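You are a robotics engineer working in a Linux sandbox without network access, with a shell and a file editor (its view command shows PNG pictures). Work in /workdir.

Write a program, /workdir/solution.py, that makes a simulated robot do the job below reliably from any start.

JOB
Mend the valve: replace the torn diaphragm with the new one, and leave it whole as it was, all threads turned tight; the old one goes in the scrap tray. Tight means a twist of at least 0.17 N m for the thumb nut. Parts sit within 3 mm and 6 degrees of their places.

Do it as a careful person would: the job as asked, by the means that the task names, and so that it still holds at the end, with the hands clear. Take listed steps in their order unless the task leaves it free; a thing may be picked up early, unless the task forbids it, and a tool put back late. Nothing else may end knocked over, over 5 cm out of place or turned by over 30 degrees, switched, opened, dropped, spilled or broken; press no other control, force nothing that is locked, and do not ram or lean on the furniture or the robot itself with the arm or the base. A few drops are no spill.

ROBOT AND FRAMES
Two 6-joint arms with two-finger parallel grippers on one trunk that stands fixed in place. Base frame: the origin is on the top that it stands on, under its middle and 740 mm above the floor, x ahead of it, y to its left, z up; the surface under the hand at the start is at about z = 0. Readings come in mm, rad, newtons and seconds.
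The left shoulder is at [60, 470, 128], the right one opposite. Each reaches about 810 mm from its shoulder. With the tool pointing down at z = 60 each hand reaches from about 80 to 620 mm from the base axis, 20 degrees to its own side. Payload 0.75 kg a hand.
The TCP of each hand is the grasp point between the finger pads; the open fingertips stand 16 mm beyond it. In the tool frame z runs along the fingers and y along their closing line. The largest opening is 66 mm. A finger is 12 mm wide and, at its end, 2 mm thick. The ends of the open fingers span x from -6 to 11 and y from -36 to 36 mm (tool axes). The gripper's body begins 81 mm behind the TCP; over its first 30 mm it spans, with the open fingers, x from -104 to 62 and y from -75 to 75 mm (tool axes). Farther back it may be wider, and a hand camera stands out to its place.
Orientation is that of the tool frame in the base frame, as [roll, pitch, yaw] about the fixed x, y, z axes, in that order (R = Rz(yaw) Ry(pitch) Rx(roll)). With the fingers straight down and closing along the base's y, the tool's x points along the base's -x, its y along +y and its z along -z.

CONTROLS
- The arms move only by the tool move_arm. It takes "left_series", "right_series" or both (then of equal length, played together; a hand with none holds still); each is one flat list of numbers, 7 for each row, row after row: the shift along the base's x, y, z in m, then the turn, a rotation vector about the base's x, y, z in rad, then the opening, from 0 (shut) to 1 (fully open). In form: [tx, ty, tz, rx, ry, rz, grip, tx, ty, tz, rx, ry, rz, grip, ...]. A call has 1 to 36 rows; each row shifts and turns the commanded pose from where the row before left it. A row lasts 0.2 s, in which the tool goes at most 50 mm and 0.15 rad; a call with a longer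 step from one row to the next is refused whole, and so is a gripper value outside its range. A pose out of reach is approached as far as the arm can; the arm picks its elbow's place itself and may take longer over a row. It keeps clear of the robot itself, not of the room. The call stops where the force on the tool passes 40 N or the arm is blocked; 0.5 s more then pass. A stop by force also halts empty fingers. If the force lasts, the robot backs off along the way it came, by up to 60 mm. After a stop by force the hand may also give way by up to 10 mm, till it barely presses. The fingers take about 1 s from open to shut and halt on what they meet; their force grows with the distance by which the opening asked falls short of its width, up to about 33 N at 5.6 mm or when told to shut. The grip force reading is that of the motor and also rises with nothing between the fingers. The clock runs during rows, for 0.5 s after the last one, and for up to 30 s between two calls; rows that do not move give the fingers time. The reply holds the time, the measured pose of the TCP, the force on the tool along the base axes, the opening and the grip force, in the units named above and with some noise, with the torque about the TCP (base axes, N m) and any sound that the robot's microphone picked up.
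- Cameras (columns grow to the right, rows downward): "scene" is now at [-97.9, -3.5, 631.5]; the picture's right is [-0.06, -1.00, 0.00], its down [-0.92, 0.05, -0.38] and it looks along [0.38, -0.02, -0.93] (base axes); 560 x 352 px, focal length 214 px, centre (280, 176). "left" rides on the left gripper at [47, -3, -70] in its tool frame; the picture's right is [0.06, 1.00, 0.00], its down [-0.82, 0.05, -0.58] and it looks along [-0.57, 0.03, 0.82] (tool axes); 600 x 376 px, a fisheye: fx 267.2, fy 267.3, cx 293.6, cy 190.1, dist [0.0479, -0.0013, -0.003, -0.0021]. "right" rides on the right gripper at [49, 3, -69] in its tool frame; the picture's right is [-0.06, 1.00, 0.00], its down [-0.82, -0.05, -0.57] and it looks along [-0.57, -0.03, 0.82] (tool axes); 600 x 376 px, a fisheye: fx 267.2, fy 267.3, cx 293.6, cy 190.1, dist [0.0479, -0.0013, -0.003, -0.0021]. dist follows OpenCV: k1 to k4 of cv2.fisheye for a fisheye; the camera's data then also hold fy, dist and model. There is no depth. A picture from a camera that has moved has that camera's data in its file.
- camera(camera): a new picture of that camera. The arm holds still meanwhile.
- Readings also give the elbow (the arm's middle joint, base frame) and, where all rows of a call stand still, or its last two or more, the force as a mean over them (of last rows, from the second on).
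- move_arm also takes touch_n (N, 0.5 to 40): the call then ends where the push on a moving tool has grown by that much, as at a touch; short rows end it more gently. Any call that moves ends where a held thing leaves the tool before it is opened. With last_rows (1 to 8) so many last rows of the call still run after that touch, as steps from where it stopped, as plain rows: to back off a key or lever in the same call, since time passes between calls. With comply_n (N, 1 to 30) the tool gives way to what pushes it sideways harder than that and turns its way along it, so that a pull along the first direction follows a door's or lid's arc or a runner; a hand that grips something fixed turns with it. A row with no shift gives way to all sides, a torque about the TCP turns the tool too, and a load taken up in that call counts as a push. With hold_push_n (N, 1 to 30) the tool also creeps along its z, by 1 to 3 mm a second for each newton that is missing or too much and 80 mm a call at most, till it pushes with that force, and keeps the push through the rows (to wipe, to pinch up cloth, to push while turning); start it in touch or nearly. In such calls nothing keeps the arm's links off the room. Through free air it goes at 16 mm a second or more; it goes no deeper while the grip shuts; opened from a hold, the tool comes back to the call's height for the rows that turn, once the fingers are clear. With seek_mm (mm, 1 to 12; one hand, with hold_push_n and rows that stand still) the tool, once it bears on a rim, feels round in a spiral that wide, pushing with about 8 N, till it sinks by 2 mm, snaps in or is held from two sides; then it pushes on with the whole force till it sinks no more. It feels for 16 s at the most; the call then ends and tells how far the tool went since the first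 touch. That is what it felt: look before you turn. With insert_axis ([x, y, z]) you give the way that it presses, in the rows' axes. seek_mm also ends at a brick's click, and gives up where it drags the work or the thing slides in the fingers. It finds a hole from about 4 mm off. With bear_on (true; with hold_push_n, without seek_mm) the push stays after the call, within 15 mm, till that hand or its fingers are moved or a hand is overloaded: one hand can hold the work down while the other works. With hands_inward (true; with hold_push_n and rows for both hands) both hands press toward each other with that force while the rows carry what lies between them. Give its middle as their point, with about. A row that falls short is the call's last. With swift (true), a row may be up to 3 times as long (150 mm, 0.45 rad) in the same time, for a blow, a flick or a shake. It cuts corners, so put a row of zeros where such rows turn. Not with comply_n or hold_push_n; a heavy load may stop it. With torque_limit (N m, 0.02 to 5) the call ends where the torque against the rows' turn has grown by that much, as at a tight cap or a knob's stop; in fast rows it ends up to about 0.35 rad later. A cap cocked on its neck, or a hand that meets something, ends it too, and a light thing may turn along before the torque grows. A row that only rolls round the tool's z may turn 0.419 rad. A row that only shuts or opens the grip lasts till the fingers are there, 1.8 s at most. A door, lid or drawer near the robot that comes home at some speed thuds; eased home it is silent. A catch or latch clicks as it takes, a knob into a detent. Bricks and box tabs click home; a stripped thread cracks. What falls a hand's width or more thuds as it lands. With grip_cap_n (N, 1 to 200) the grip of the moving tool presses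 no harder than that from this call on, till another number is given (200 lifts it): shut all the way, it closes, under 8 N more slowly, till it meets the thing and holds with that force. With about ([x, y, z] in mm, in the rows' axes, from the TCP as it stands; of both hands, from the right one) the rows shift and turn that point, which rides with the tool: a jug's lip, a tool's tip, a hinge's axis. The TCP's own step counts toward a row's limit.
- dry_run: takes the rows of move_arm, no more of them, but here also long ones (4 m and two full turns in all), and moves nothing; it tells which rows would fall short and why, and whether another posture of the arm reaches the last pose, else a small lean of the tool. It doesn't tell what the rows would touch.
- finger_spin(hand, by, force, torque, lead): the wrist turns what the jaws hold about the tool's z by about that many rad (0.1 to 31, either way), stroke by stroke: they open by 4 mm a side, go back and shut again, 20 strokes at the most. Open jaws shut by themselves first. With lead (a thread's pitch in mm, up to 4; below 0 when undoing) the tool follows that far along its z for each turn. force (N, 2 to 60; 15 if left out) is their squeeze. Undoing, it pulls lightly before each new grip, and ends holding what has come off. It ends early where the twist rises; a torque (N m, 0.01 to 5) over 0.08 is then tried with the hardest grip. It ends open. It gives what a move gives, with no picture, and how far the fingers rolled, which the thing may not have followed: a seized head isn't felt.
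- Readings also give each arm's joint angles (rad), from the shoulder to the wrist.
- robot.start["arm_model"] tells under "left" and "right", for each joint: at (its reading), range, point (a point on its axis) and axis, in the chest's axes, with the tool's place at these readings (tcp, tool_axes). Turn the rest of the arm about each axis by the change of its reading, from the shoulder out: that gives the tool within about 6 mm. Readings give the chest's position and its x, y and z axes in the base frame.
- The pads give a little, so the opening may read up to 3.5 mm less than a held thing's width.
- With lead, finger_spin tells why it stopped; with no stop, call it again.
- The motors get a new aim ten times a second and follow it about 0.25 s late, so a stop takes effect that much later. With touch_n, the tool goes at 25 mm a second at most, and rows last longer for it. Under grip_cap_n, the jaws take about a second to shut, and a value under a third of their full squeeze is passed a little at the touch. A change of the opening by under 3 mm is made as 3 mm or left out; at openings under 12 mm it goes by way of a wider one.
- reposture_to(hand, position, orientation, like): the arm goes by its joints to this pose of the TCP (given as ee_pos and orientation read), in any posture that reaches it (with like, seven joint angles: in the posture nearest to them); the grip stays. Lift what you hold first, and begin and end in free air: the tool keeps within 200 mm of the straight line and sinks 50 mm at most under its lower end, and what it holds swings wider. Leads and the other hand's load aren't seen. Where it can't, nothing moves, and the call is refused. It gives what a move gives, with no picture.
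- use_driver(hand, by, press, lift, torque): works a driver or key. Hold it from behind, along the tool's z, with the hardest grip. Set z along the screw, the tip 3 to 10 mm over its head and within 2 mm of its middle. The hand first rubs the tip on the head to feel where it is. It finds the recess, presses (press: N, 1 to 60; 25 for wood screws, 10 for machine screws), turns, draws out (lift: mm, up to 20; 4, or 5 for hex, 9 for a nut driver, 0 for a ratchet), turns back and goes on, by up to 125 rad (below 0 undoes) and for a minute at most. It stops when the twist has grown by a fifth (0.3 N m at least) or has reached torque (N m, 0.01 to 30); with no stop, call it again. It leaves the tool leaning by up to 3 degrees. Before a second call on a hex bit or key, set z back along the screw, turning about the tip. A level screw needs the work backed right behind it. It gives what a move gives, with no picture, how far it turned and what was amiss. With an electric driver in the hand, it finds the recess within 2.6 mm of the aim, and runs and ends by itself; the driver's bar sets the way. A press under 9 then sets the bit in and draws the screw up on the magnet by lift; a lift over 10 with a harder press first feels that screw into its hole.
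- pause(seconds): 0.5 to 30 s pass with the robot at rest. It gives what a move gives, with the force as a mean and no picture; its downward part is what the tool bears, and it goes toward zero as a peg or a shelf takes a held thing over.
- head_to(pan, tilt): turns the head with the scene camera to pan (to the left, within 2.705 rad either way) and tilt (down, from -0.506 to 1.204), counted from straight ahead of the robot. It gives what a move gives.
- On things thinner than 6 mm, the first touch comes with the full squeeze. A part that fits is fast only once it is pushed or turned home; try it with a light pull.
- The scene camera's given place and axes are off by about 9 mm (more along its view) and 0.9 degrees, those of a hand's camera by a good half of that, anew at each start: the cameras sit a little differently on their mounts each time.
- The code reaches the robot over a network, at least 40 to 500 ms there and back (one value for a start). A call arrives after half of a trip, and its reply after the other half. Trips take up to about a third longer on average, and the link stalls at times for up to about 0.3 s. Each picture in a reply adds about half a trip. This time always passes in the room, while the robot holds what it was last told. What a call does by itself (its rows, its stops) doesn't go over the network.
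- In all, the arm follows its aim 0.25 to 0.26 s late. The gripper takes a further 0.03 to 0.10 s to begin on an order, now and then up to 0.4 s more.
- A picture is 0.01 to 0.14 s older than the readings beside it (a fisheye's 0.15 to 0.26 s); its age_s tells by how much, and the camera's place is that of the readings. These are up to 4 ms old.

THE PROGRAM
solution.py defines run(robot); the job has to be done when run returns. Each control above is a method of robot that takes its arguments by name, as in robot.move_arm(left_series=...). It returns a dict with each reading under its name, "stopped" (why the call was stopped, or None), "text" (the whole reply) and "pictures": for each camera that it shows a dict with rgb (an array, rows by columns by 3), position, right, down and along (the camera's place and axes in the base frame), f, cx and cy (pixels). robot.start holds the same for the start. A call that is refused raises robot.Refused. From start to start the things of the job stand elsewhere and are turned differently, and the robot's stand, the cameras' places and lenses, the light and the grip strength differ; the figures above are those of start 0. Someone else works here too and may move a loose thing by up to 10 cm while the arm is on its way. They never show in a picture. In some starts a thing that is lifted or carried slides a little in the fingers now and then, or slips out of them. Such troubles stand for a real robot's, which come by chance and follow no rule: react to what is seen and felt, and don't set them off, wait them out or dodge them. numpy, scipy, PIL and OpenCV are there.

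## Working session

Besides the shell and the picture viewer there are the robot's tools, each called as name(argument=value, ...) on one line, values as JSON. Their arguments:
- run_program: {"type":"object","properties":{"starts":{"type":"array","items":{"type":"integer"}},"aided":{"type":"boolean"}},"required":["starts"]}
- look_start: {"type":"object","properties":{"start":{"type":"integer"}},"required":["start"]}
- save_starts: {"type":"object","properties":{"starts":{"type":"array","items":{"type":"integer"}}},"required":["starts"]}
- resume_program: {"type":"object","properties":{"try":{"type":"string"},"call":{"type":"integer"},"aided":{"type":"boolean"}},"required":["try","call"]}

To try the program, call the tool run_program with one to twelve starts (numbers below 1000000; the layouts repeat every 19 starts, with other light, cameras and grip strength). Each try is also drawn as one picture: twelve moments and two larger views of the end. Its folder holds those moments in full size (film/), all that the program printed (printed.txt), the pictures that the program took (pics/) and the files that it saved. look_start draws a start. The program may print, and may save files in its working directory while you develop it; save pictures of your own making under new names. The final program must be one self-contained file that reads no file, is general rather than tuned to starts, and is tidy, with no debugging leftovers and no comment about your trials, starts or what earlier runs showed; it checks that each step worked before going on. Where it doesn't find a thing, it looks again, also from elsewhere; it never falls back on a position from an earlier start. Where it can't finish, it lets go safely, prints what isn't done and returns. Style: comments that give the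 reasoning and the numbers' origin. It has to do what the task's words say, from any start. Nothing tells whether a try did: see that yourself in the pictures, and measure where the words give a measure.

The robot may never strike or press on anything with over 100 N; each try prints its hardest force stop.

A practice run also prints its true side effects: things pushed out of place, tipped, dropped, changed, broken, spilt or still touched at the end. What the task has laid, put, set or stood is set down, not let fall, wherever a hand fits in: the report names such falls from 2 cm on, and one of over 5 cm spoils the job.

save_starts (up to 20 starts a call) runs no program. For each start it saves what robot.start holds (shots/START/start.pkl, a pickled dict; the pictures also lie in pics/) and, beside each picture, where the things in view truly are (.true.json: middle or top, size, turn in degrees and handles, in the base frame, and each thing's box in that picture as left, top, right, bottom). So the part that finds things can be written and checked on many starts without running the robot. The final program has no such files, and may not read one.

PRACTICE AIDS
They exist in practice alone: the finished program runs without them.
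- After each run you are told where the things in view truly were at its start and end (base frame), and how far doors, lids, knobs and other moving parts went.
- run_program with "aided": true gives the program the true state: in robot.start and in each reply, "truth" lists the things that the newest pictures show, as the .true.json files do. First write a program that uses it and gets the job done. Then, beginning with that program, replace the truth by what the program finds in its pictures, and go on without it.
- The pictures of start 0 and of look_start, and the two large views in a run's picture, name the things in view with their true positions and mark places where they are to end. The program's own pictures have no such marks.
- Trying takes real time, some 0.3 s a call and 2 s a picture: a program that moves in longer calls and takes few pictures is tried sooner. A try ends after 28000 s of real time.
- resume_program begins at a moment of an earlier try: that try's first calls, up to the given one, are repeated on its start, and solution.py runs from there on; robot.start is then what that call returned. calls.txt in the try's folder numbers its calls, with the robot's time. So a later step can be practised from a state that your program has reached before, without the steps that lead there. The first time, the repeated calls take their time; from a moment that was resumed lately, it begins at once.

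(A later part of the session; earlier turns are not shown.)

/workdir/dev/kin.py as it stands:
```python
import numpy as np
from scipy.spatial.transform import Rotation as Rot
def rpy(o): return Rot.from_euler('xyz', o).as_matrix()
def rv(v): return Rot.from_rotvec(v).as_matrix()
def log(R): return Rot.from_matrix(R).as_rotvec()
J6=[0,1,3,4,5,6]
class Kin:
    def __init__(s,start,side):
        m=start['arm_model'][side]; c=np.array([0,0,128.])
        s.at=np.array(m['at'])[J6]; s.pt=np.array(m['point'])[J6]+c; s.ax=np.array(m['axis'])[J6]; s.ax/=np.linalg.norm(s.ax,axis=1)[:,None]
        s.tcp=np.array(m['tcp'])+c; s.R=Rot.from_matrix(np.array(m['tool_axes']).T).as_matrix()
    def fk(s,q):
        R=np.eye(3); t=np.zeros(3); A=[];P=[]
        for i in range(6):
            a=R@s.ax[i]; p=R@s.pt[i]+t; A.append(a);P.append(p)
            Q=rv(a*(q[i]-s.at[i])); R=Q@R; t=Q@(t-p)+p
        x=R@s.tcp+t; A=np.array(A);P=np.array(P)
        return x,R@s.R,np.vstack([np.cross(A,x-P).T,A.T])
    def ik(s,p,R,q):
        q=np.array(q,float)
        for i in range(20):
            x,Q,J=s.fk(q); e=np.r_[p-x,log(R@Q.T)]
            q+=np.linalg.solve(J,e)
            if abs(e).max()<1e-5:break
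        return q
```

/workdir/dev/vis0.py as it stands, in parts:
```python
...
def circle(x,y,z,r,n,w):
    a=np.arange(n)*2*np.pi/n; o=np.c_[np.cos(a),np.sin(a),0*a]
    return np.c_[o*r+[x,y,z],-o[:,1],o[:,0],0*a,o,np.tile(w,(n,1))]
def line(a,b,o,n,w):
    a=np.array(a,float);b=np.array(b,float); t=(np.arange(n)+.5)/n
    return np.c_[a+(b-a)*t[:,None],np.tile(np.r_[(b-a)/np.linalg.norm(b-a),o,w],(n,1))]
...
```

```bash
cd /workdir/dev; python3 -c "import matplotlib" ; cat > plot1.py <<'EOF'
from kin import *
import pickle,cv2
img=np.full((600,1500,3),255,np.uint8)
for row,s in enumerate((7,11)):
    st=pickle.load(open(f'/workdir/shots/{s}/start.pkl','rb')); K=Kin(st,'left')
    L=pickle.load(open(f'/workdir/runs/004_start{s}/log.pkl','rb'))
    G=[e for e in L if e[0]=='go'][-161:]
    QC=[];QM=[]
    for e in G:
        r=e[5]; q=np.array(r['left_joint angles'])[J6]
        QC.append(K.ik(e[2],e[3],q)); QM.append(K.ik(np.array(r['left_ee_pos']),rpy(r['left_orientation']),q))
    QC=np.array(QC);QM=np.array(QM)
    for j in range(5):
        c=(QC[32*j:32*j+33,j]-QC[0,j])*1000; m=(QM[32*j:32*j+33,j]-QC[0,j])*1000
        o=np.array([150+300*j,150+300*row])
        for k in range(-30,31,10):
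            cv2.line(img,tuple(o+[k*5,-145]),tuple(o+[k*5,145]),(220,220,220) if k else (150,150,150)); cv2.line(img,tuple(o+[-145,k*5]),tuple(o+[145,k*5]),(220,220,220) if k else (150,150,150))
        p=(np.c_[c,-m]*5+o).astype(np.int32); cv2.polylines(img,[p],False,(200,0,0),1,cv2.LINE_AA)
        for a in p: cv2.circle(img,tuple(map(int,a)),2,(0,0,200),-1)
cv2.imwrite('/workdir/m.png',img)
EOF
python3 plot1.py
```

```text
Traceback (most recent call last):
  File "<string>", line 1, in <module>
    import matplotlib
ModuleNotFoundError: No module named 'matplotlib'
```

View /workdir/m.png

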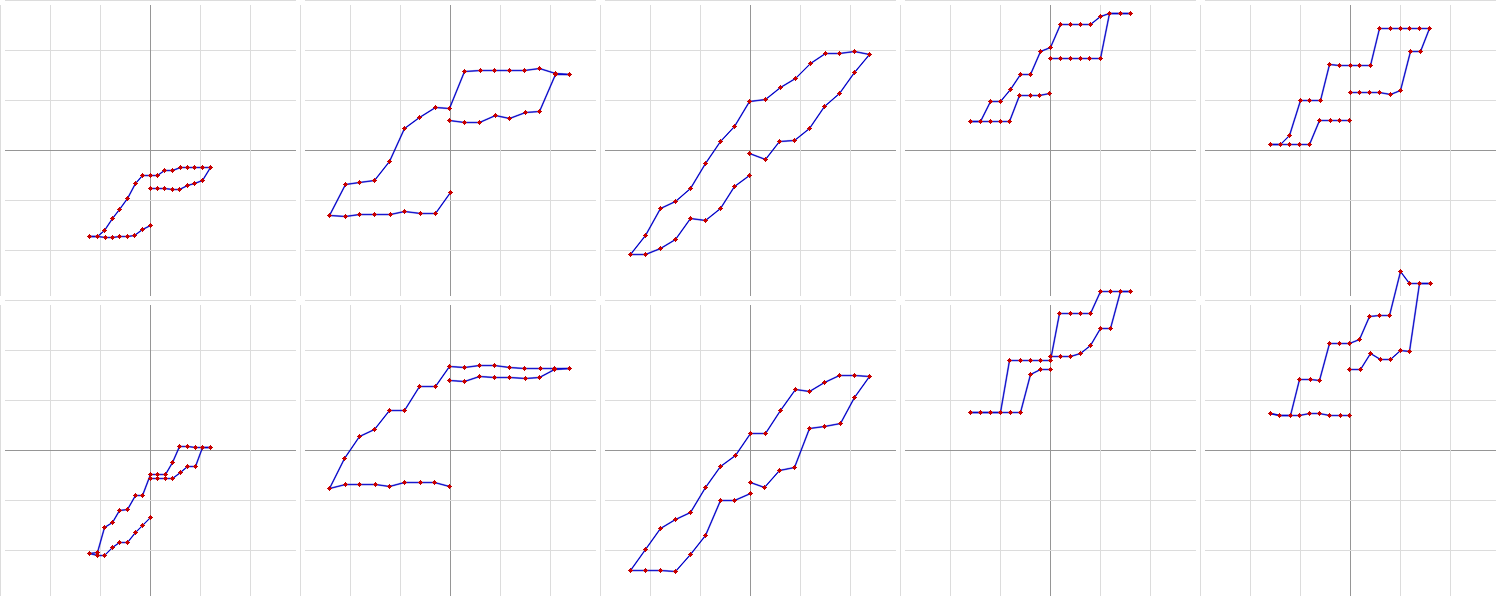

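```bash
mkdir -p /workdir/dev/src; cd /workdir/dev/src; cat > 10_geom.py <<'EOF'
import itertools

import cv2
import numpy as np
from scipy.ndimage import gaussian_filter1d
from scipy.optimize import least_squares
from scipy.spatial import ConvexHull
from scipy.spatial.transform import Rotation


class Trouble(Exception):
    """A step did not work and its own retries are used up."""


# ------------------------------------------------------------------ poses
# A pose is a 4 x 4 matrix in mm; a twist is a shift followed by a rotation vector.

DEG = np.pi / 180
inv = np.linalg.inv
norm = np.linalg.norm


def pose(shift=(0, 0, 0), turn=(0, 0, 0)):
    m = np.eye(4)
    m[:3, :3] = cv2.Rodrigues(np.array(turn, float))[0]
    m[:3, 3] = shift
    return m


def frame(origin, axes):
    return pose(origin, Rotation.from_matrix(axes).as_rotvec())


def turn_of(m):
    return Rotation.from_matrix(m[:3, :3]).as_rotvec()


def between(a, b):
    """The twist, in the parent's axes and about a's origin, that takes pose a to pose b."""
    return np.r_[b[:3, 3] - a[:3, 3], turn_of(b[:3, :3] @ a[:3, :3].T)]


def moved(m, twist):
    out = pose(turn=twist[3:]) @ m
    out[:3, 3] = m[:3, 3] + twist[:3]
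    return out


def raised(m, by):
    return pose((0, 0, by)) @ m


def at_height(m, z):
    return raised(m, z - m[2, 3])


def apply(m, points):
    return np.asarray(points, float) @ m[:3, :3].T + m[:3, 3]


def upright(x, y, z=0.0, yaw=0.0):
    return pose((x, y, z), (0, 0, yaw))


def yaw_of(m):
    """The heading, taken from the y axis so that it serves parts and the tool alike."""
    return np.arctan2(-m[0, 1], m[1, 1])


def tilt_of(m):
    return np.arccos(np.clip(m[2, 2], -1, 1))


def wrap(angle, period=2 * np.pi):
    return (angle + period / 2) % period - period / 2


def pointing_down(point, yaw, lean=0.0):
    """The tool pose whose camera looks toward yaw; lean swings the fingertips that way."""
    return upright(*point, yaw) @ pose(turn=(0, np.pi - lean, 0))


class Solid:
    """A convex body, for telling what hides what and what would bump into what."""

    def __init__(self, corners):
        self.corners = np.array(corners, float)
        self.planes = np.unique(ConvexHull(self.corners).equations.round(5), axis=0)

    def entry(self, eye, points, margin=0.0):
        """How far (0 to 1) along each line from eye to a point the body is met; inf if not."""
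        start = self.planes[:, :3] @ eye + self.planes[:, 3] - margin
        slope = (points - eye) @ self.planes[:, :3].T + 1e-9
        cross = -start / slope
        enter = np.where(slope < 0, cross, 0).max(1)
        leave = np.where(slope > 0, cross, 1).min(1)
        return np.where(enter < leave, enter, np.inf)

    def distance(self, points):
        """A lower bound of each point's distance from the body; negative inside it."""
        return (points @ self.planes[:, :3].T + self.planes[:, 3]).max(1)


def drum(radius, foot, top, x=0.0, y=0.0):
    angles = np.arange(16) * np.pi / 8
    return Solid([(x + radius * np.cos(a), y + radius * np.sin(a), z)
                  for a in angles for z in (foot, top)])


def block(xs, ys, zs):
    return Solid(list(itertools.product(xs, ys, zs)))


EOF
cat > 20_vision.py <<'EOF'
# ----------------------------------------------------------------- seeing

YELLOW, GREEN, BLUE, RED, WOOD, LIGHT = range(6)


def ramp(value, low, high):
    return np.clip((value - low) / (high - low), 0, 1)


class View:
    """A picture, its lens, and the pose that its camera is believed to have."""

    def __init__(self, data):
        self.pose = frame(data["position"], np.array([data["right"], data["down"], data["along"]]).T)
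        self.focal = np.array([data["f"], data.get("fy", data["f"])])
        self.centre = np.array([data["cx"], data["cy"]])
        self.dist = data.get("dist")
        self.size = np.array(data["rgb"].shape[1::-1])
        self.hiding = []  # (pose in the camera's frame, solid) of the fingers and what they hold

        # The grey bench fills much of every picture, so it is the white balance: it becomes 1, 1, 1.
        rgb = data["rgb"].astype(np.float32)
        sample = cv2.blur(rgb, (5, 5))[::4, ::4].reshape(-1, 3) + 1
        if self.dist is not None:
            sample = sample[:len(sample) // 2]
        grey = sample[(sample.min(1) > 0.7 * sample.max(1))
                      & (sample.mean(1) > 0.5 * np.percentile(sample.mean(1), 90))]
        rgb /= np.median(grey if len(grey) else sample, axis=0)

        # Plain colour differences place an edge without bias ...
        r, g, b = cv2.split(rgb)
        self.shades = [r + 0.3 * g - 1.3 * b, 2 * g - 1.3 * r - 0.7 * b, b - r, r - g, r - b, (r + g + b) / 3]
        # ... and ratios, which shadows leave alone, tell what a pixel belongs to (0 to 1).
        r, g, b = cv2.split(cv2.GaussianBlur(rgb, (0, 0), 0.8))
        most = np.maximum(np.maximum(r, g), b) + 0.1
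        yellow, red = (np.minimum(r, g) - b) / most, (r - np.maximum(g, b)) / most
        self.classes = [ramp(yellow, 0.33, 0.48),
                        ramp((g - np.maximum(r, b)) / most, 0.06, 0.18),
                        ramp((b - np.maximum(r, g)) / most, 0.15, 0.3),
                        ramp(red, 0.38, 0.5),
                        ramp(np.minimum(yellow, red), 0.08, 0.16) * ramp(yellow, 0.5, 0.4),
                        ramp((r + g + b) / 3, 0.25, 0.8)]

    def bend(self, angle):
        return np.polyval(np.r_[self.dist[::-1], 1], angle ** 2)

    def project(self, points):
        """Points in the camera's frame to pixels."""
        if self.dist is None:
            return points[..., :2] / np.maximum(points[..., 2:], 1) * self.focal + self.centre
        radius = np.hypot(points[..., :1], points[..., 1:2]) + 1e-9
        angle = np.arctan2(radius, points[..., 2:])
        return points[..., :2] / radius * angle * self.bend(np.minimum(angle, 1.3)) * self.focal + self.centre

    def pixels(self, points):
        return self.project(apply(inv(self.pose), points))

    def on_level(self, pixels, z):
        """Where the rays through these pixels meet the height z."""
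        flat = (np.asarray(pixels, float) - self.centre) / self.focal
        radius = norm(flat, axis=-1, keepdims=True) + 1e-9
        angle = np.arctan(radius)
        if self.dist is not None:
            for _ in range(6):
                angle = radius / self.bend(angle)
        rays = np.concatenate([flat / radius * np.sin(angle), np.cos(angle)], -1) @ self.pose[:3, :3].T
        return self.pose[:3, 3] + rays * (z - self.pose[2, 3]) / np.minimum(rays[..., 2:], -0.01)

    def inside(self, pixels, border=4):
        within = ((pixels > border) & (pixels < self.size - 1 - border)).all(-1)
        if self.dist is not None:  # the fisheye's circle ends 1.17 focal lengths out
            within &= norm((pixels - self.centre) / self.focal, axis=-1) < 1.12
        return within

    def clear(self, points):
        """Which points of the camera's frame lie in the picture and not behind the hand or its load."""
        seen = self.inside(self.project(points))
        for place, solid in self.hiding:
            back = inv(place)
            seen &= np.isinf(solid.entry(back[:3, 3], apply(back, points), 1.0))
        return seen

    def blobs(self, colour, least):
        """The pixels of each patch of this colour, largest first."""
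        count, labels, stats, _ = cv2.connectedComponentsWithStats((self.classes[colour] > 0.5).astype(np.uint8))
        order = sorted(range(1, count), key=lambda i: -stats[i, cv2.CC_STAT_AREA])
        return [np.argwhere(labels == i)[:, ::-1] for i in order if stats[i, cv2.CC_STAT_AREA] >= least]


def sample(layers, colours, pixels):
    """For each edge point (row), the layer of its colour at several pixels (columns)."""
    out = np.zeros(pixels.shape[:2], np.float32)
    for colour in np.unique(colours):
        rows = colours == colour
        out[rows] = cv2.remap(layers[int(colour)], pixels[rows].astype(np.float32), None,
                              cv2.INTER_LINEAR, borderMode=cv2.BORDER_REPLICATE)
    return out


# An outline is an array with one row for each edge point: its place, the edge's direction,
# the direction in which its colour fades, and that colour.

def ring(eye, centre, radius, colour, side="all", fades=1, count=36):
    """A level circle; side picks the half that faces the eye or the one that faces away."""
    angles = np.arange(count) * 2 * np.pi / count
    out = np.c_[np.cos(angles), np.sin(angles), np.zeros(count)]
    points = centre + radius * out
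    facing = ((eye - points) * out).sum(1) / norm(eye - points, axis=1)
    keep = {"all": facing < 2, "near": facing > 0.08, "far": facing < 0}[side]
    return np.c_[points, np.cross((0, 0, 1), out), fades * out, np.full(count, colour)][keep]


def line(a, b, fades, colour, count):
    a, b = np.array(a, float), np.array(b, float)
    points = a + (b - a) * (np.arange(count)[:, None] + 0.5) / count
    return np.c_[points, np.tile(np.r_[(b - a) / norm(b - a), fades, colour], (count, 1))]


def flanks(eye, x, y, radius, foot, top, colour, fades=1, count=5):
    """The two sides of an upright cylinder's silhouette."""
    away = np.hypot(eye[0] - x, eye[1] - y)
    if away < 1.3 * radius:
        return np.zeros((0, 10))
    rows = []
    for way in (1, -1):
        angle = np.arctan2(eye[1] - y, eye[0] - x) + way * np.arccos(radius / away)
        out = np.array([np.cos(angle), np.sin(angle), 0])
        rows.append(line((x, y, foot) + radius * out, (x, y, top) + radius * out, fades * out, colour, count))
    return np.vstack(rows)


def visible_outline(view, shape, place):
    """The outline points of a shape at this place (base frame) that the view can see."""
    to_camera = inv(view.pose) @ place
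    eye = inv(to_camera)[:3, 3]
    outline = shape.outline(eye)
    seen = view.clear(apply(to_camera, outline[:, :3]))
    for solid in shape.solids:  # shrunk a little, or a body would hide its own edges
        seen &= np.isinf(solid.entry(eye, outline[:, :3], -0.4))
    return outline[seen]


def in_picture(view, outline, to_camera):
    """The outline's pixels, and its normals in the picture, pointing where the colour fades."""
    pixels, ahead, aside = (view.project(apply(to_camera, outline[:, :3] + 0.1 * step))
                            for step in (0, outline[:, 3:6], outline[:, 6:9]))
    normals = (ahead - pixels)[:, ::-1] * (1, -1)
    normals /= norm(normals, axis=1, keepdims=True) + 1e-12
    return pixels, normals * np.sign((normals * (aside - pixels)).sum(1, keepdims=True))


def find_edges(view, outline, to_camera, reach):
    """For each outline point, the steepest fade of its colour within reach pixels along the normal."""
    pixels, normals = in_picture(view, outline, to_camera)
    steps = np.arange(-reach - 1.5, reach + 1.6, 0.5)
    profile = sample(view.shades, outline[:, 9], pixels[:, None] + normals[:, None] * steps[:, None])
    fade = -2 * gaussian_filter1d(profile, 1.4, axis=1, order=1, mode="nearest")
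    best = fade[:, 3:-3].argmax(1) + 3
    before, peak, after = (fade[np.arange(len(best)), best + k] for k in (-1, 0, 1))
    found = (peak >= before) & (peak >= after) & (peak > 0.05)  # the grain makes up to 0.04 a pixel
    offset = steps[best] + 0.25 * (before - after) / np.minimum(before - 2 * peak + after, -1e-6)
    return found, (pixels + normals * offset[:, None])[found], normals[found]


def contrast(view, outline, pixels, normals, width):
    """How well the colours change across the outline (-1 to 1), for each column of trial pixels."""
    step = width * normals[:, None]
    return (sample(view.classes, outline[:, 9], pixels - step)
            - sample(view.classes, outline[:, 9], pixels + step)).mean(0)


def search(view, shape, guess, reach, yaws=(0.0,)):
    """Slide a shape over the level at which it is guessed; give the place where its colours fit best."""
    steps = np.linspace(-reach, reach, 2 * min(12, int(reach)) + 1)
    shifts = np.array([(x, y, 0) for x in steps for y in steps])
    best, best_score = guess, 0.0
    for yaw in yaws:
        place = moved(guess, np.r_[0, 0, 0, 0, 0, yaw])
        outline = visible_outline(view, shape, place)
        if len(outline) < 8:
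            continue
        _, normals = in_picture(view, outline, inv(view.pose) @ place)
        trials = view.pixels(apply(place, outline[:, :3])[:, None] + shifts)
        score = contrast(view, outline, trials, normals, 2) + contrast(view, outline, trials, normals, 5)
        if score.max() > best_score:
            best, best_score = pose(shifts[score.argmax()]) @ place, score.max()
    return best


def refine(sightings, twist, spread, reach):
    """Robust Gauss-Newton steps that lay outlines on the edges found near them.

    sightings holds (view, outline, twist -> pose in the camera's frame); spread is how far each
    entry of the twist is expected to lie from zero. Gives the twist and the share of points that fit.
    """
    edges = [find_edges(view, outline, to_camera(twist), reach) for view, outline, to_camera in sightings]

    def misfit(t):
        return np.concatenate([((view.project(apply(to_camera(t), outline[found, :3])) - pixels) * normals).sum(1)
                               for (view, outline, to_camera), (found, pixels, normals) in zip(sightings, edges)])

    error = misfit(twist)
    slopes = np.array([(misfit(twist + 1e-3 * step) - error) * 1e3 for step in np.diag(spread)]).T
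    step = np.zeros(len(twist))
    for scale in np.geomspace(reach / 2, max(0.35, reach / 6), 6):
        # Neighbouring edge points err together, so each counts as if good to 0.7 pixel only.
        weighted = slopes.T / (1 + ((error + slopes @ step) / scale) ** 2) / max(0.7, scale) ** 2
        step = -np.linalg.solve(weighted @ slopes + np.eye(len(twist)), weighted @ error + twist / spread)
    twist = twist + step * spread
    return twist, (abs(misfit(twist)) < 0.9).sum() / sum(len(outline) for _, outline, _ in sightings)


def fit(view, shape, guess, spread, reaches=(6, 4, 3, 2)):
    """The place of a shape near the guess, and the share of its visible outline that is found there."""
    spread = np.array(spread, float)
    twist, share, back = np.zeros(6), 0.0, inv(view.pose)
    for reach in reaches:
        outline = visible_outline(view, shape, moved(guess, twist))
        if len(outline) < 12:
            return guess, 0.0
        twist, share = refine([(view, outline, lambda t: back @ moved(guess, t))], twist, spread, reach)
    return moved(guess, twist), share


EOF
cat > 30_shapes.py <<'EOF'
# ----------------------------------------------------------------- shapes
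# Sizes in mm, measured by fitting these outlines to hand camera pictures from several sides.

STUDS = [(42.0, 42.0), (-42.0, -42.0), (42.0, -42.0), (-42.0, 42.0)]  # crosswise, as a flange is done up
BODY_TOP = 70.0
NUT_SEAT = 78.0
NUT_HEIGHT = 14.6
TIPS = 16.0  # the fingertips stand this far beyond the TCP
WIDEST = 66.0


def finger_outline(opening):
    """Three straight edges of each finger in the tool frame: its end, its far side and its back."""
    rows = []
    for way in (1, -1):
        def at(x, out, z):
            return x, way * (opening / 2 + out), z
        rows += [line(at(6.5, 0.07, 16.2), at(-0.5, -0.04, 15.9), (0, way, 0), LIGHT, 8),
                 line(at(-2.0, 0.15, 13.9), at(-23.0, 6.1, -44.5), (0, way, 0), LIGHT, 24),
                 line(at(9.0, 3.3, 13.15), at(15.3, 16.7, -17.65), (-1, -way, 0), LIGHT, 20)]
    return np.vstack(rows)


def finger_solids(opening):
    blade = [(-1.3, 0, 16), (8.3, 0, 16), (-1.3, 2, 16), (8.4, 2, 16), (-28, 7.5, -58), (35, 7.5, -58),
             (-10, 21, -27), (17, 21, -27), (-28, 34, -58), (30, 34, -58)]
    knuckle = list(itertools.product((15, 34), (6, 36), (-62, -36)))
    return [Solid([(x, way * (opening / 2 + out), z) for x, out, z in corners])
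            for way in (1, -1) for corners in (blade, knuckle)]


class Nut:
    name = "thumb nut"
    solids = [drum(12.4, 0, NUT_HEIGHT)]

    @staticmethod
    def outline(eye):
        return np.vstack([ring(eye, (0, 0, NUT_HEIGHT), 12.4, YELLOW),
                          ring(eye, (0, 0, NUT_HEIGHT), 3.0, YELLOW, fades=-1, count=14),
                          ring(eye, (0, 0, 0), 12.4, YELLOW, "near", count=24)])


class Bonnet:
    name = "bonnet"
    solids = [block((-54, 54), (-54, 54), (0, 7.6)), drum(24, 8, 34), drum(15, 34, 72)]

    @staticmethod
    def outline(eye):
        rows = [ring(eye, (0, 0, 45), 15, YELLOW, "near"), ring(eye, (0, 0, 60), 15, YELLOW, "near", -1)]
        for out in np.array([(1, 0, 0), (0, 1, 0), (-1, 0, 0), (0, -1, 0)]):
            middle = 54 * out + (0, 0, 0.3 if eye @ out > 54 else 7.4)
            along = 48 * np.cross(out, (0, 0, 1))
            rows.append(line(middle - along, middle + along, out, GREEN, 20))
        return np.vstack(rows)


class Assembly:
    """Several shapes, each at its place in a common frame."""

    def __init__(self, members):
        self.members = members
        self.solids = [Solid(apply(place, solid.corners)) for shape, place in members for solid in shape.solids]

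    def outline(self, eye):
        rows = []
        for shape, place in self.members:
            own = shape.outline(apply(inv(place), eye))
            turn = place[:3, :3].T
            rows.append(np.c_[apply(place, own[:, :3]), own[:, 3:6] @ turn, own[:, 6:9] @ turn, own[:, 9]])
        return np.vstack(rows)


def mount_from_fingers(shots, given):
    """The camera's true pose in the tool frame, from pictures of the fingers at known openings."""
    steps = np.arange(-12, 12.1, 2)
    shifts = np.array(list(itertools.product(steps, repeat=3)))
    score = 0
    for view, opening in shots:
        outline = finger_outline(opening)
        _, normals = in_picture(view, outline, inv(given))
        trials = view.project(apply(inv(given), outline[:, None, :3] - shifts))
        score = score + contrast(view, outline, trials, normals, 3) + contrast(view, outline, trials, normals, 6)
    twist = np.r_[shifts[score.argmax()], 0, 0, 0]
    sightings = [(view, finger_outline(opening), lambda t: inv(moved(given, t))) for view, opening in shots]
    for reach in (8, 5, 3, 2):
        twist, share = refine(sightings, twist, np.array([5, 5, 5, 0.01, 0.01, 0.01]), reach)
    return moved(given, twist), share


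EOF
cd ..; cat > lib.py <<'EOF'
import glob,pickle,json,sys
for _f in sorted(glob.glob('/workdir/dev/src/*.py')): exec(compile(open(_f).read(),_f,'exec'))
np.set_printoptions(precision=2,suppress=True,linewidth=220)
def rd(r,side): return pose(r[side+'_ee_pos'],Rotation.from_euler('xyz',r[side+'_orientation']).as_rotvec())
def dg(t): return np.r_[t[:3],t[3:]/DEG]
EOF
cat > t1.py <<'EOF'
from lib import *
for run,s in (('003_start0',0),('004_start7',7),('004_start11',11)):
    L=pickle.load(open(f'/workdir/runs/{run}/log.pkl','rb'))
    P=[(View(e[5]['pictures'][e[1]]),L[i-1][5][e[1]+'_width'],rd(L[i-1][5],e[1]),e[5]['pictures'][e[1]]['rgb']) for i,e in enumerate(L) if e[0]=='pic']
    for sel in ([[0,1,3],[8,12,16]] if s==0 else [[0,1,2],[0],[9,10,11],[3,4,5],[9]]):
        given=inv(P[sel[0]][2])@P[sel[0]][0].pose
        m,sh=mount_from_fingers([P[i][:2] for i in sel],given); print(s,sel,dg(between(given,m)),round(sh,2))
    if s==0: continue
    m,sh=mount_from_fingers([P[i][:2] for i in (9,10,11)],given)
    V=Assembly([(Bonnet,upright(0,0,70))]+[(Nut,upright(x,y,78)) for x,y in STUDS])
    g=upright(160 if s==7 else 260,100)
    for k,(v,w,tool,rgb) in enumerate(P[3:]):
        v.pose=tool@m; v.hiding=[(inv(m),x) for x in finger_solids(w)]
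        p=search(v,V,g,25,np.arange(-9,10,3)*DEG); p,sh=fit(v,V,p,[10,10,10,.06,.06,.06],(10,8,6,4,3,2))
        if k<9 or k%3==0: print('  ',k,dg(between(tool,g@inv(p)@tool)),round(sh,2))
EOF
time python3 t1.py
```

```text
0 [0, 1, 3] [ 1.26 -0.8   2.07 -0.92 -0.38  0.44] 0.99
0 [8, 12, 16] [ 1.49 -1.34  1.31 -1.17 -0.26  0.2 ] 0.71
7 [0, 1, 2] [  6.48   4.05 -10.55  -0.1    0.16   0.02] 1.0
7 [0] [  6.54   4.08 -10.48  -0.08   0.09   0.02] 1.0
7 [9, 10, 11] [ 1.64  0.65  0.93 -0.03  0.03 -0.23] 0.87
7 [3, 4, 5] [ 1.04  0.44  1.26 -0.15 -0.   -0.31] 0.94
7 [9] [ 1.63  0.49  1.   -0.08 -0.02 -0.29] 0.86
   0 [-1.35  5.12  2.75  0.09  3.    4.45] 0.85
   1 [-1.13  5.34  2.71  0.14  3.18  4.38] 0.85
   2 [-1.72  5.74  2.65  0.27  2.96  4.51] 0.82
   3 [-0.91  6.26  2.49  0.31  3.09  4.46] 0.85
   4 [-0.78  6.38  2.19  0.29  2.99  4.5 ] 0.86
   5 [-0.25  6.41  2.77  0.37  2.93  4.46] 0.85
   6 [0.74 5.52 4.   0.75 2.02 3.92] 0.85
   7 [0.93 5.44 3.86 0.81 2.1  3.94] 0.84
   8 [0.99 5.52 3.93 0.77 2.16 3.93] 0.84
   9 [-1.18  5.01  2.4   0.15  3.12  4.56] 0.85
   12 [-1.26  5.16  2.46  0.2   3.07  4.64] 0.85
   15 [-1.04  5.17  2.4   0.2   3.06  4.61] 0.85
   18 [-1.22  5.07  2.49  0.14  3.06  4.66] 0.84
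   21 [-1.27  5.12  2.4   0.16  3.05  4.59] 0.85
   24 [-1.12  5.15  2.44  0.11  3.08  4.56] 0.85
   27 [-1.18  5.33  2.63  0.12  3.02  4.57] 0.85
   30 [-1.33  5.31  2.6   0.11  3.14  4.46] 0.85
   33 [-1.27  5.14  2.4   0.13  3.13  4.54] 0.84
   36 [-1.36  5.15  2.52  0.14  3.14  4.59] 0.84
   39 [-1.43  5.36  2.57  0.09  3.1   4.62] 0.85
   42 [-1.36  5.23  2.43  0.04  3.04  4.64] 0.84
   45 [-1.41  5.24  2.44  0.07  3.15  4.62] 0.85
   48 [-1.11  5.4   2.37  0.07  3.18  4.64] 0.85
11 [0, 1, 2] [ 4.08 -1.    2.68  0.41 -0.5   0.15] 1.0
11 [0] [ 4.03 -0.92  2.79  0.43 -0.53  0.18] 1.0
11 [9, 10, 11] [-2.59 -2.34  4.47 -0.57 -0.22 -0.05] 0.96
11 [3, 4, 5] [-2.73 -2.09  4.56 -0.59 -0.24 -0.15] 0.96
11 [9] [-2.59 -2.4   4.64 -0.59 -0.29 -0.07] 0.95
   0 [ -6.15 -12.44   0.19  -2.76  -2.18   2.74] 0.84
   1 [ -6.46 -12.56   0.6   -2.74  -1.95   2.76] 0.84
   2 [ -7.53 -13.2    0.21  -2.97  -1.86   2.79] 0.81
   3 [ -8.2  -13.65  -0.12  -3.16  -1.81   2.71] 0.88
   4 [ -8.78 -14.11  -0.02  -3.19  -1.6    2.69] 0.85
   5 [ -9.33 -14.12  -0.08  -3.31  -1.58   2.66] 0.84
   6 [ -8.46 -13.47  -4.09  -2.71  -2.18   2.36] 0.9
   7 [ -8.28 -13.71  -3.95  -2.62  -2.04   2.36] 0.92
   8 [ -8.52 -13.76  -4.1   -2.52  -2.18   2.34] 0.92
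   9 [ -6.83 -12.8    0.38  -2.85  -2.09   2.69] 0.82
   12 [ -6.48 -12.99   0.44  -2.76  -1.91   2.78] 0.82
   15 [ -6.47 -12.87   0.47  -2.68  -2.1    2.82] 0.81
   18 [ -6.47 -12.86   0.17  -2.77  -1.96   2.74] 0.84
   21 [ -6.47 -12.89   0.63  -2.77  -2.11   2.78] 0.84
   24 [ -6.92 -12.82   0.72  -2.84  -2.02   2.75] 0.81
   27 [ -6.78 -12.73   0.06  -2.82  -2.     2.83] 0.81
   30 [ -6.45 -12.73   0.8   -2.81  -1.98   2.73] 0.84
   33 [ -6.64 -12.69   0.52  -2.82  -2.01   2.8 ] 0.85
   36 [ -6.71 -12.92   0.44  -2.84  -2.11   2.8 ] 0.83
   39 [ -7.05 -12.87   0.49  -2.82  -2.17   2.78] 0.83
   42 [ -6.7  -12.8    0.13  -2.76  -2.05   2.77] 0.83
   45 [ -6.44 -12.95   0.39  -2.78  -2.09   2.77] 0.83
   48 [ -6.65 -12.66   0.79  -2.8   -2.01   2.8 ] 0.82
real	0m18.461s
user	0m17.866s
sys	0m1.926s
```

```bash
cd /workdir/dev/src; cat > 40_arm.py <<'EOF'
# -------------------------------------------------------------------- arms

JOINTS = [0, 1, 3, 4, 5, 6]  # the third of the seven readings is a fixed joint
# Friction, from creeping each joint to and fro (rad): how far the command must lead before the
# joint follows, and how far off it lands once it has broken loose.
SLACK = np.array([3, 10, 6, 4, 5, 3]) * 1e-3
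SCATTER = np.array([1, 3, 1.6, 2.5, 2.5, 2]) * 1e-3
FINE = np.array([0.5, 0.5, 1.5, 0.7 * DEG, 0.7 * DEG, 0.7 * DEG])


class Arm:
    """One arm. Its poses are true ones: the readings plus the joint errors that its camera has shown."""

    def __init__(self, robot, side):
        self.robot, self.side, self.reading = robot, side, robot.start
        model = robot.start["arm_model"][side]
        chest = frame(robot.start["chest position"], np.array(robot.start["chest axes"]).T)
        self.zero = np.array(model["at"])[JOINTS]
        self.limits = np.array(model["range"])[JOINTS]
        self.points = apply(chest, model["point"])[JOINTS]
        axes = np.array(model["axis"])[JOINTS] @ chest[:3, :3].T
        self.axes = axes / norm(axes, axis=1, keepdims=True)
        self.zero_tool = chest @ frame(model["tcp"], np.array(model["tool_axes"]).T)
        self.shoulder = self.points[1]
        self.given_mount = inv(self.read_pose()) @ View(robot.start["pictures"][side]).pose
        self.mount = self.given_mount
        self.joint_error = np.zeros(6)
        self.rest_error = np.zeros(6)  # the twist that the joint errors leave unexplained hereabouts
        self.opening = WIDEST
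        self.lead = np.zeros(6)  # where in its slack each joint's command is thought to be
        self.joints = self.zero
        self.note(robot.start)

    def read(self, name):
        return np.array(self.reading[f"{self.side}_{name}"], float)

    def read_pose(self):
        return pose(self.read("ee_pos"), Rotation.from_euler("xyz", self.read("orientation")).as_rotvec())

    def note(self, reply):
        self.reading = reply
        self.joints = self.solve(self.read_pose(), self.read("joint angles")[JOINTS])
        return reply

    def chain(self, joints):
        """The tool's pose and the Jacobian at these joint angles."""
        link, axes, points = np.eye(4), [], []
        for axis, point, angle in zip(self.axes, self.points, joints - self.zero):
            axes.append(link[:3, :3] @ axis)
            points.append(apply(link, point))
            link = link @ pose(point, axis * angle) @ pose(-point)
        tool = link @ self.zero_tool
        return tool, np.c_[np.cross(axes, tool[:3, 3] - points), axes].T

    def solve(self, target, joints):
        """The joint angles near these that give the pose, or come closest to it."""
        weight = np.array([1, 1, 1, 200, 200, 200])
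        for _ in range(40):
            tool, jacobian = self.chain(joints)
            error, jacobian = between(tool, target) * weight, jacobian * weight[:, None]
            if norm(error) < 0.01:
                break
            step = np.linalg.solve(jacobian.T @ jacobian + 20 * np.eye(6), jacobian.T @ error)
            joints = joints + step / max(1, abs(step).max() / 0.4)
        return joints

    @property
    def tool(self):
        return moved(self.chain(self.joints + self.joint_error)[0], self.rest_error)

    def posture(self, target):
        """The joint readings at which the tool would truly be at the target."""
        wrist = apply(target, (0, 0, -200)) - self.shoulder
        home = apply(self.zero_tool, (0, 0, -200)) - self.shoulder
        bearing = np.arctan2(wrist[1], wrist[0])
        waist = self.zero[0] + self.axes[0, 2] * wrap(bearing - np.arctan2(home[1], home[0]))
        roll = -np.sign(self.axes[5] @ self.zero_tool[:3, 2]) * wrap(yaw_of(target) - bearing)
        return self.solve(moved(target, -self.rest_error), np.array([waist, 0.3, 1.3, 0, 1.4, roll])) - self.joint_error

    def play(self, twists, openings=None, **options):
        """One move_arm call with a row for each twist."""
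        openings = [self.opening] * len(twists) if openings is None else openings
        self.opening = openings[-1]
        rows = [np.r_[twist[:3] / 1000, twist[3:], width / WIDEST] for twist, width in zip(twists, openings)]
        return self.note(self.robot.move_arm(**{f"{self.side}_series": np.concatenate(rows).tolist()}, **options))

    def grip(self, opening, **options):
        self.play([np.zeros(6)] * 2, [opening] * 2, **options)
        return float(self.read("width"))

    def shift(self, change, pace, **options):
        """Move the command by these joint angles, along a straight line, pace mm a row."""
        before = self.joints
        start, end = self.chain(before)[0], self.chain(before + change)[0]
        # The heading takes the way that the wrist has to go, which may be the long one.
        spin = self.chain(before)[1][5, [0, 5]] @ change[[0, 5]]
        spin += wrap(yaw_of(end) - yaw_of(start) - spin)
        way = between(moved(start, np.r_[0, 0, 0, 0, 0, spin]), end)
        count = int(max(norm(way[:3]) / pace, (abs(spin) + norm(way[3:])) / 0.145)) + 1
        own_tilt = end[:3, :3].T @ way[3:]
        path = [moved(start, np.r_[way[:3], 0, 0, spin] * k) @ pose(turn=own_tilt * k)
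                for k in np.linspace(0, 1, count + 1)]
        twists = [between(a, b) for a, b in zip(path, path[1:])]
        for first in range(0, count, 36):
            if self.play(twists[first:first + 36], **options)["stopped"]:
                break
        self.lead = np.clip(self.lead + change, -SLACK, SLACK)
        return self.reading["stopped"]

    def go(self, target, pace=40, **options):
        change = self.posture(target) - self.joints
        return self.shift(self.past_slack(change, abs(change) > SLACK), pace, **options)

    def past_slack(self, change, chosen):
        return change + 0.7 * (np.sign(change) * SLACK - self.lead) * chosen

    def settle(self, target, tolerance=FINE, tries=12):
        """Nudge the tool onto the target, moving only those joints that help more than they scatter."""
        for attempt in range(tries + 1):
            error = between(self.tool, target) / tolerance
            if abs(error).max() < 1 or attempt == tries:
                break
            jacobian = self.chain(self.joints)[1] / tolerance[:, None]
            plans = []
            for chosen in np.array(list(itertools.product((False, True), repeat=6))[1:]):
                change = np.zeros(6)
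                change[chosen] = np.linalg.lstsq(jacobian[:, chosen], error, rcond=None)[0]
                cost = ((error - jacobian @ change) ** 2).sum() + 0.5 * ((jacobian * SCATTER)[:, chosen] ** 2).sum()
                plans.append((cost, self.past_slack(change, chosen)))
            self.shift(min(plans, key=lambda plan: plan[0])[1], 10)
        TRACE("settle", attempt, dg(error * tolerance))
        return abs(error).max()

    def look(self):
        view = View(self.robot.camera(camera=self.side)["pictures"][self.side])
        view.pose = self.tool @ self.mount
        view.hiding = [(inv(self.mount), solid) for solid in finger_solids(self.read("width"))]
        return view


EOF
cd ..; cat > dbg.py <<'EOF'

# ---- development only
import pickle, sys, time
np.set_printoptions(precision=2,suppress=True,linewidth=220)
def dg(t): return np.r_[t[:3],t[3:]/DEG]
_tf=open('trace.txt','w'); _lf=open('log.pkl','wb'); _n=[0,0.0]
def TRACE(*a):
    print(f'[{_n[0]} {_n[1]:.0f}s]',*[round(float(x),3) if isinstance(x,(float,np.floating)) else x for x in a],file=_tf,flush=True)
def KEEP(*a): pickle.dump((_n[0],)+a,_lf); _lf.flush()
class Spy:
    def __init__(s,r): s._r=r; s.start=r.start; s.Refused=r.Refused; s.truth=r.start.get('truth'); KEEP('start',{},r.start)
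    def __getattr__(s,k):
        f=getattr(s._r,k)
        def g(**kw):
            r=f(**kw); _n[0]+=1; _n[1]=r.get('t',_n[1]); KEEP(k,kw,r)
            if r.get('truth'): s.truth=r['truth']
            ex={a:b for a,b in r.items() if not a.startswith(('left','right','chest','head')) and a not in('text','t','truth','pictures','taken') and b}
            if ex: TRACE('   reply',k,ex)
            return r
        return g
EOF
cat > build.sh <<'EOF'
#!/bin/bash
# build.sh extra-files... : development build of solution.py
cd /workdir/dev; cat src/*.py dbg.py "$@" > ../solution.py; python3 -m py_compile ../solution.py; rm -rf ../__pycache__
EOF
chmod +x build.sh; cat > x0.py <<'EOF'
def aim(A,shape,place,first=False):
    A.play([np.zeros(6)]); v=A.look()
    p=search(v,shape,place,25 if first else 5,np.arange(-9,10,3)*DEG if first else (0,)); p,sh=fit(v,shape,p,[10,10,10,.06,.06,.06] if first else [4,4,4,.02,.02,.02],(10,8,6,4,3,2) if first else (6,4,3,2))
    true=place@inv(p)@A.tool; TRACE('aim',dg(between(A.tool,true)),sh)
    if sh>.5: A.rest_error=between(A.chain(A.joints+A.joint_error)[0],true); v.pose=A.tool@A.mount
    return v
def st(A,tag=''):
    TRACE(tag,'pos',A.tool[:3,3],'yaw',yaw_of(A.tool),'F',A.read('wrist_force'),'T',A.read('wrist_torque'),'w',A.read('width'),A.read('grasp_force'))
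def tr(robot,name): return [(t['centre'],t['yaw'],t['tilt']) for t in robot.truth if name in t['name'] and 'centre' in t]
def left0(robot):
    A=Arm(robot,'left'); A.mount=moved(A.given_mount,np.r_[.96,0,1.5,-1.04*DEG,-.3*DEG,.53*DEG])
    A.joint_error=np.array([-0.3,0.13,-0.48,1.39,0.1,-2.87])*DEG; A.rest_error=np.array([-2.1,1.45,-1.6,0,0,0]); A.opening=min(66,float(A.read('width')))
    return A
G=upright(260,100)
V=Assembly([(Bonnet,upright(0,0,70))]+[(Nut,upright(x,y,78)) for x,y in STUDS])
EOF
cat > x1.py <<'EOF'
def run(robot):
    robot=Spy(robot); A=left0(robot)
    yaw=-45*DEG
    A.go(pointing_down((218,142,200),yaw)); aim(A,V,G,True); A.opening=40
    A.go(pointing_down((218,142,125),yaw)); A.settle(pointing_down((218,142,122),yaw)); aim(A,V,G)
    t=pointing_down((218,142,98),yaw); A.go(t,8); st(A); A.settle(t); aim(A,V,G); A.settle(t)
    A.grip(0); st(A,'shut'); aim(A,V,G)
    V3=Assembly(V.members[:4]); 
    for by in (-0.8,-0.8,-1.5,-3,-6):
        r=A.note(robot.finger_spin(hand='left',by=by,force=30)); st(A,f'spin {by}'); TRACE([l for l in r['text'].split('\n') if not l.startswith(('left_','right_','chest','head'))])
        A.opening=float(A.read('width'))
        v=aim(A,V3,G); p,sh=fit(v,Nut,upright(218,142,78),[.3,.3,3,.005,.005,.005]); TRACE(p[:3,3],sh,tr(robot,'nut')[0])
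EOF
./build.sh x0.py x1.py
```

```text
(no output)
```

run_program(starts=[0], aided=true)

```text
start 0: the program ran to its end; ended at 251 s after 35 calls; force stops 1, the hardest at 40 N; side effects: none; picture: runs/005_start0/film.png
truly, at the start (base frame, mm): new diaphragm middle [143.0, 216.0, 12.0], turned 10.0 degrees; valve bonnet middle [260.0, 100.0, 106.0], turned -90.0 degrees; thumb nut middle [218.0, 142.0, 85.0], turned -90.0 degrees; thumb nut middle [302.0, 142.0, 85.0], turned -90.0 degrees; thumb nut middle [218.0, 58.0, 85.0], turned -90.0 degrees; thumb nut middle [302.0, 58.0, 85.0], turned -90.0 degrees; scrap tray top [227.0, -143.0, 4.0], turned -54.0 degrees; leaflet middle [495.0, 97.0, 133.0], turned -92.0 degrees
truly, at the end (base frame, mm): new diaphragm middle [143.0, 216.0, 12.0], turned 10.0 degrees; valve bonnet middle [260.0, 100.0, 106.0], turned -90.0 degrees; thumb nut middle [218.0, 142.0, 86.0], turned 59.0 degrees; thumb nut middle [302.0, 142.0, 86.0], turned -90.0 degrees; thumb nut middle [218.0, 58.0, 86.0], turned -90.0 degrees; thumb nut middle [302.0, 58.0, 85.0], turned -90.0 degrees; scrap tray top [227.0, -143.0, 4.0], turned -54.0 degrees; leaflet middle [495.0, 97.0, 133.0], turned -92.0 degrees; scrap tray middle [227.0, -143.0, 11.0], turned -54.0 degrees
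```

```bash
cd /workdir; cat $(ls -d runs/* | tail -1)/trace.txt
```

```text
[3 2s] aim [-0.55 -0.54 -0.16 -0.24  0.09  0.39] 0.865
[11 9s] settle 7 [ 0.14 -0.35  0.21 -0.09  0.11  0.01]
[13 10s] aim [ 0.11 -0.04 -0.5  -0.06  0.11 -0.16] 0.857
[14 12s]  pos [217.94 142.17 100.54] yaw -0.785 F [-0.4 -0.8  2.2] T [0.07 0.   0.  ] w 40.0 0.2
[15 12s] settle 1 [ 0.15 -0.26  1.18 -0.05 -0.06 -0.33]
[17 13s] aim [ 0.09 -0.09  0.06  0.2   0.01  0.23] 0.664
[17 13s] settle 0 [ 0.16 -0.27  1.23 -0.29 -0.03 -0.56]
[18 15s] shut pos [217.14 141.65  96.9 ] yaw -0.776 F [-0.9  1.   0.4] T [-0.11 -0.02  0.01] w 23.8 32.8
[20 15s] aim [-0.19  0.06 -0.1   0.08  0.12 -0.03] 0.727
[21 28s]    reply finger_spin {'fingers rolled': -0.803, 'strokes': 2}
[21 28s] spin -0.8 pos [216.53 142.61  97.09] yaw 0.018 F [-0.4  1.6 -0.9] T [-0.09  0.   -0.01] w 37.9 0.1
[21 28s] ['t: 28.5', 'fingers rolled: -0.803', 'strokes: 2']
[23 29s] aim [ 0.69 -0.2   0.15 -0.15 -0.49 -0.1 ] 0.804
[23 29s] [217.92 142.01  78.41] 0.644 ([218.0, 142.0, 86.0], -44.0, 0)
[24 35s]    reply finger_spin {'fingers rolled': -0.803, 'strokes': 1}
[24 35s] spin -0.8 pos [217.32 140.45  97.73] yaw 0.808 F [ 0.1  0.2 -0.8] T [-0.03 -0.03 -0.06] w 37.9 0.0
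[24 35s] ['t: 35.4', 'fingers rolled: -0.803', 'strokes: 1']
[26 36s] aim [ 0.62  0.18  0.11 -0.04 -0.42  0.07] 0.743
[26 36s] [218.05 141.91  78.15] 0.729 ([218.0, 142.0, 86.0], 1.0, 0)
[27 108s]    reply finger_spin {'fingers rolled': -0.75, 'strokes': 4}
[27 108s] spin -1.5 pos [218.49 140.66  94.08] yaw 1.614 F [ 0.7 -0.9 -0.3] T [0.04 0.06 0.02] w 66.0 0.1
[27 108s] ['t: 108.4', 'fingers rolled: -0.75', 'strokes: 4']
[29 109s] aim [0.12 0.5  0.18 0.1  0.33 0.1 ] 0.707
[29 109s] [217.82 142.03  78.31] 0.69 ([218.0, 142.0, 86.0], 57.0, 0)
[30 181s]    reply finger_spin {'fingers rolled': -0.052, 'strokes': 3}
[30 181s] spin -3 pos [220.63 141.03  94.69] yaw 1.743 F [0.9 1.1 0.5] T [0.06 0.07 0.03] w 66.0 0.0
[30 181s] ['t: 180.7', 'fingers rolled: -0.052', 'strokes: 3']
[32 182s] aim [ 0.11 -0.03  0.37 -0.04 -0.38 -0.14] 0.722
[32 182s] [217.88 141.94  78.67] 0.729 ([218.0, 142.0, 86.0], 78.0, 0)
[33 250s]    reply finger_spin {'stopped': 'the force on the tool passed its limit at 40 N (the readings are from after the stop); the commanded pose is now the measured one', 'stops so far': '1, the hardest at 40 N', 'fingers rolled': -0.035, 'strokes': 2}
[33 250s] spin -6 pos [220.48 140.12 109.98] yaw 1.419 F [-0.8  1.7  0. ] T [-0.07 -0.08 -0.05] w 0.0 23.8
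[33 250s] ['t: 250.3', 'stops so far: 1, the hardest at 40 N', 'stopped: the force on the tool passed its limit at 40 N (the readings are from after the stop); the commanded pose is now the measured one', 'fingers rolled: -0.035', 'strokes: 2']
[34 251s]    reply move_arm {'stops so far': '1, the hardest at 40 N'}
[35 251s] aim [ 0.02  0.2  -0.21  0.15  0.22 -0.13] 0.818
[35 251s] [218.07 142.03  78.98] 0.278 ([218.0, 142.0, 86.0], 59.0, 0)
```

```bash
cd /workdir/dev; sed -i 's/NUT_HEIGHT = 14.6/NUT_HEIGHT = 15.0/; s/(0, 0, 45), 15/(0, 0, 45.4), 15/; s/(0, 0, 60), 15/(0, 0, 60.4), 15/; s/else 7.4)/else 7.8)/; s/(0, 7.6))/(0, 8))/' src/30_shapes.py; cat > x1.py <<'EOF'
def roll(a):
    n=int(abs(a)/0.41)+1; return [np.r_[0,0,0,0,0,a/n]]*n
def run(robot):
    robot=Spy(robot); A=left0(robot)
    yaw=-45*DEG
    A.go(pointing_down((218,142,200),yaw)); aim(A,V,G,True); A.opening=40
    yaw-=1.2
    A.go(pointing_down((218,142,125),yaw)); A.settle(pointing_down((218,142,122),yaw),FINE*3); aim(A,V,G)
    t=pointing_down((218,142,99),yaw); A.go(t,8); st(A)
    V3=Assembly(V.members[:4]); z=78; Z=np.zeros(6)
    for k in range(36):
        A.settle(pointing_down((218,142,z+21),yaw),FINE*2)
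        A.play([Z]+roll(2.4)+[Z],[0]*8); st(A,f'stroke {k}')
        v=aim(A,V3,G); p,sh=fit(v,Nut,upright(218,142,z),[.3,.3,3,.005,.005,.005]); TRACE('NUT',k,p[:3,3],sh,tr(robot,'nut')[0]); 
        if p[2,3]-z<0.05 and z>84: break
        z=p[2,3]
        A.play([Z]+roll(-2.4),[34]*7)
    A.go(raised(A.tool,15),5,touch_n=10); st(A); v=aim(A,V3,G); TRACE(tr(robot,'nut')[0])
EOF
./build.sh x0.py x1.py
```

```text
(no output)
```

run_program(starts=[0], aided=true)

```text
start 0: the program ran to its end; ended at 359 s after 273 calls; force stops 14, the hardest at 58 N; side effects: valve nut0 is still touched; picture: runs/006_start0/film.png
truly, at the start (base frame, mm): new diaphragm middle [143.0, 216.0, 12.0], turned 10.0 degrees; valve bonnet middle [260.0, 100.0, 106.0], turned -90.0 degrees; thumb nut middle [218.0, 142.0, 85.0], turned -90.0 degrees; thumb nut middle [302.0, 142.0, 85.0], turned -90.0 degrees; thumb nut middle [218.0, 58.0, 85.0], turned -90.0 degrees; thumb nut middle [302.0, 58.0, 85.0], turned -90.0 degrees; scrap tray top [227.0, -143.0, 4.0], turned -54.0 degrees; leaflet middle [495.0, 97.0, 133.0], turned -92.0 degrees
truly, at the end (base frame, mm): new diaphragm middle [143.0, 216.0, 12.0], turned 10.0 degrees; valve bonnet middle [260.0, 99.0, 106.0], turned -90.0 degrees; thumb nut middle [221.0, 147.0, 103.0], turned -48.0 degrees; thumb nut middle [302.0, 142.0, 86.0], turned -89.0 degrees; thumb nut middle [218.0, 58.0, 86.0], turned -89.0 degrees; thumb nut middle [302.0, 58.0, 85.0], turned -90.0 degrees; scrap tray top [227.0, -143.0, 4.0], turned -54.0 degrees; leaflet middle [495.0, 97.0, 133.0], turned -92.0 degrees; scrap tray middle [227.0, -143.0, 11.0], turned -54.0 degrees
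```

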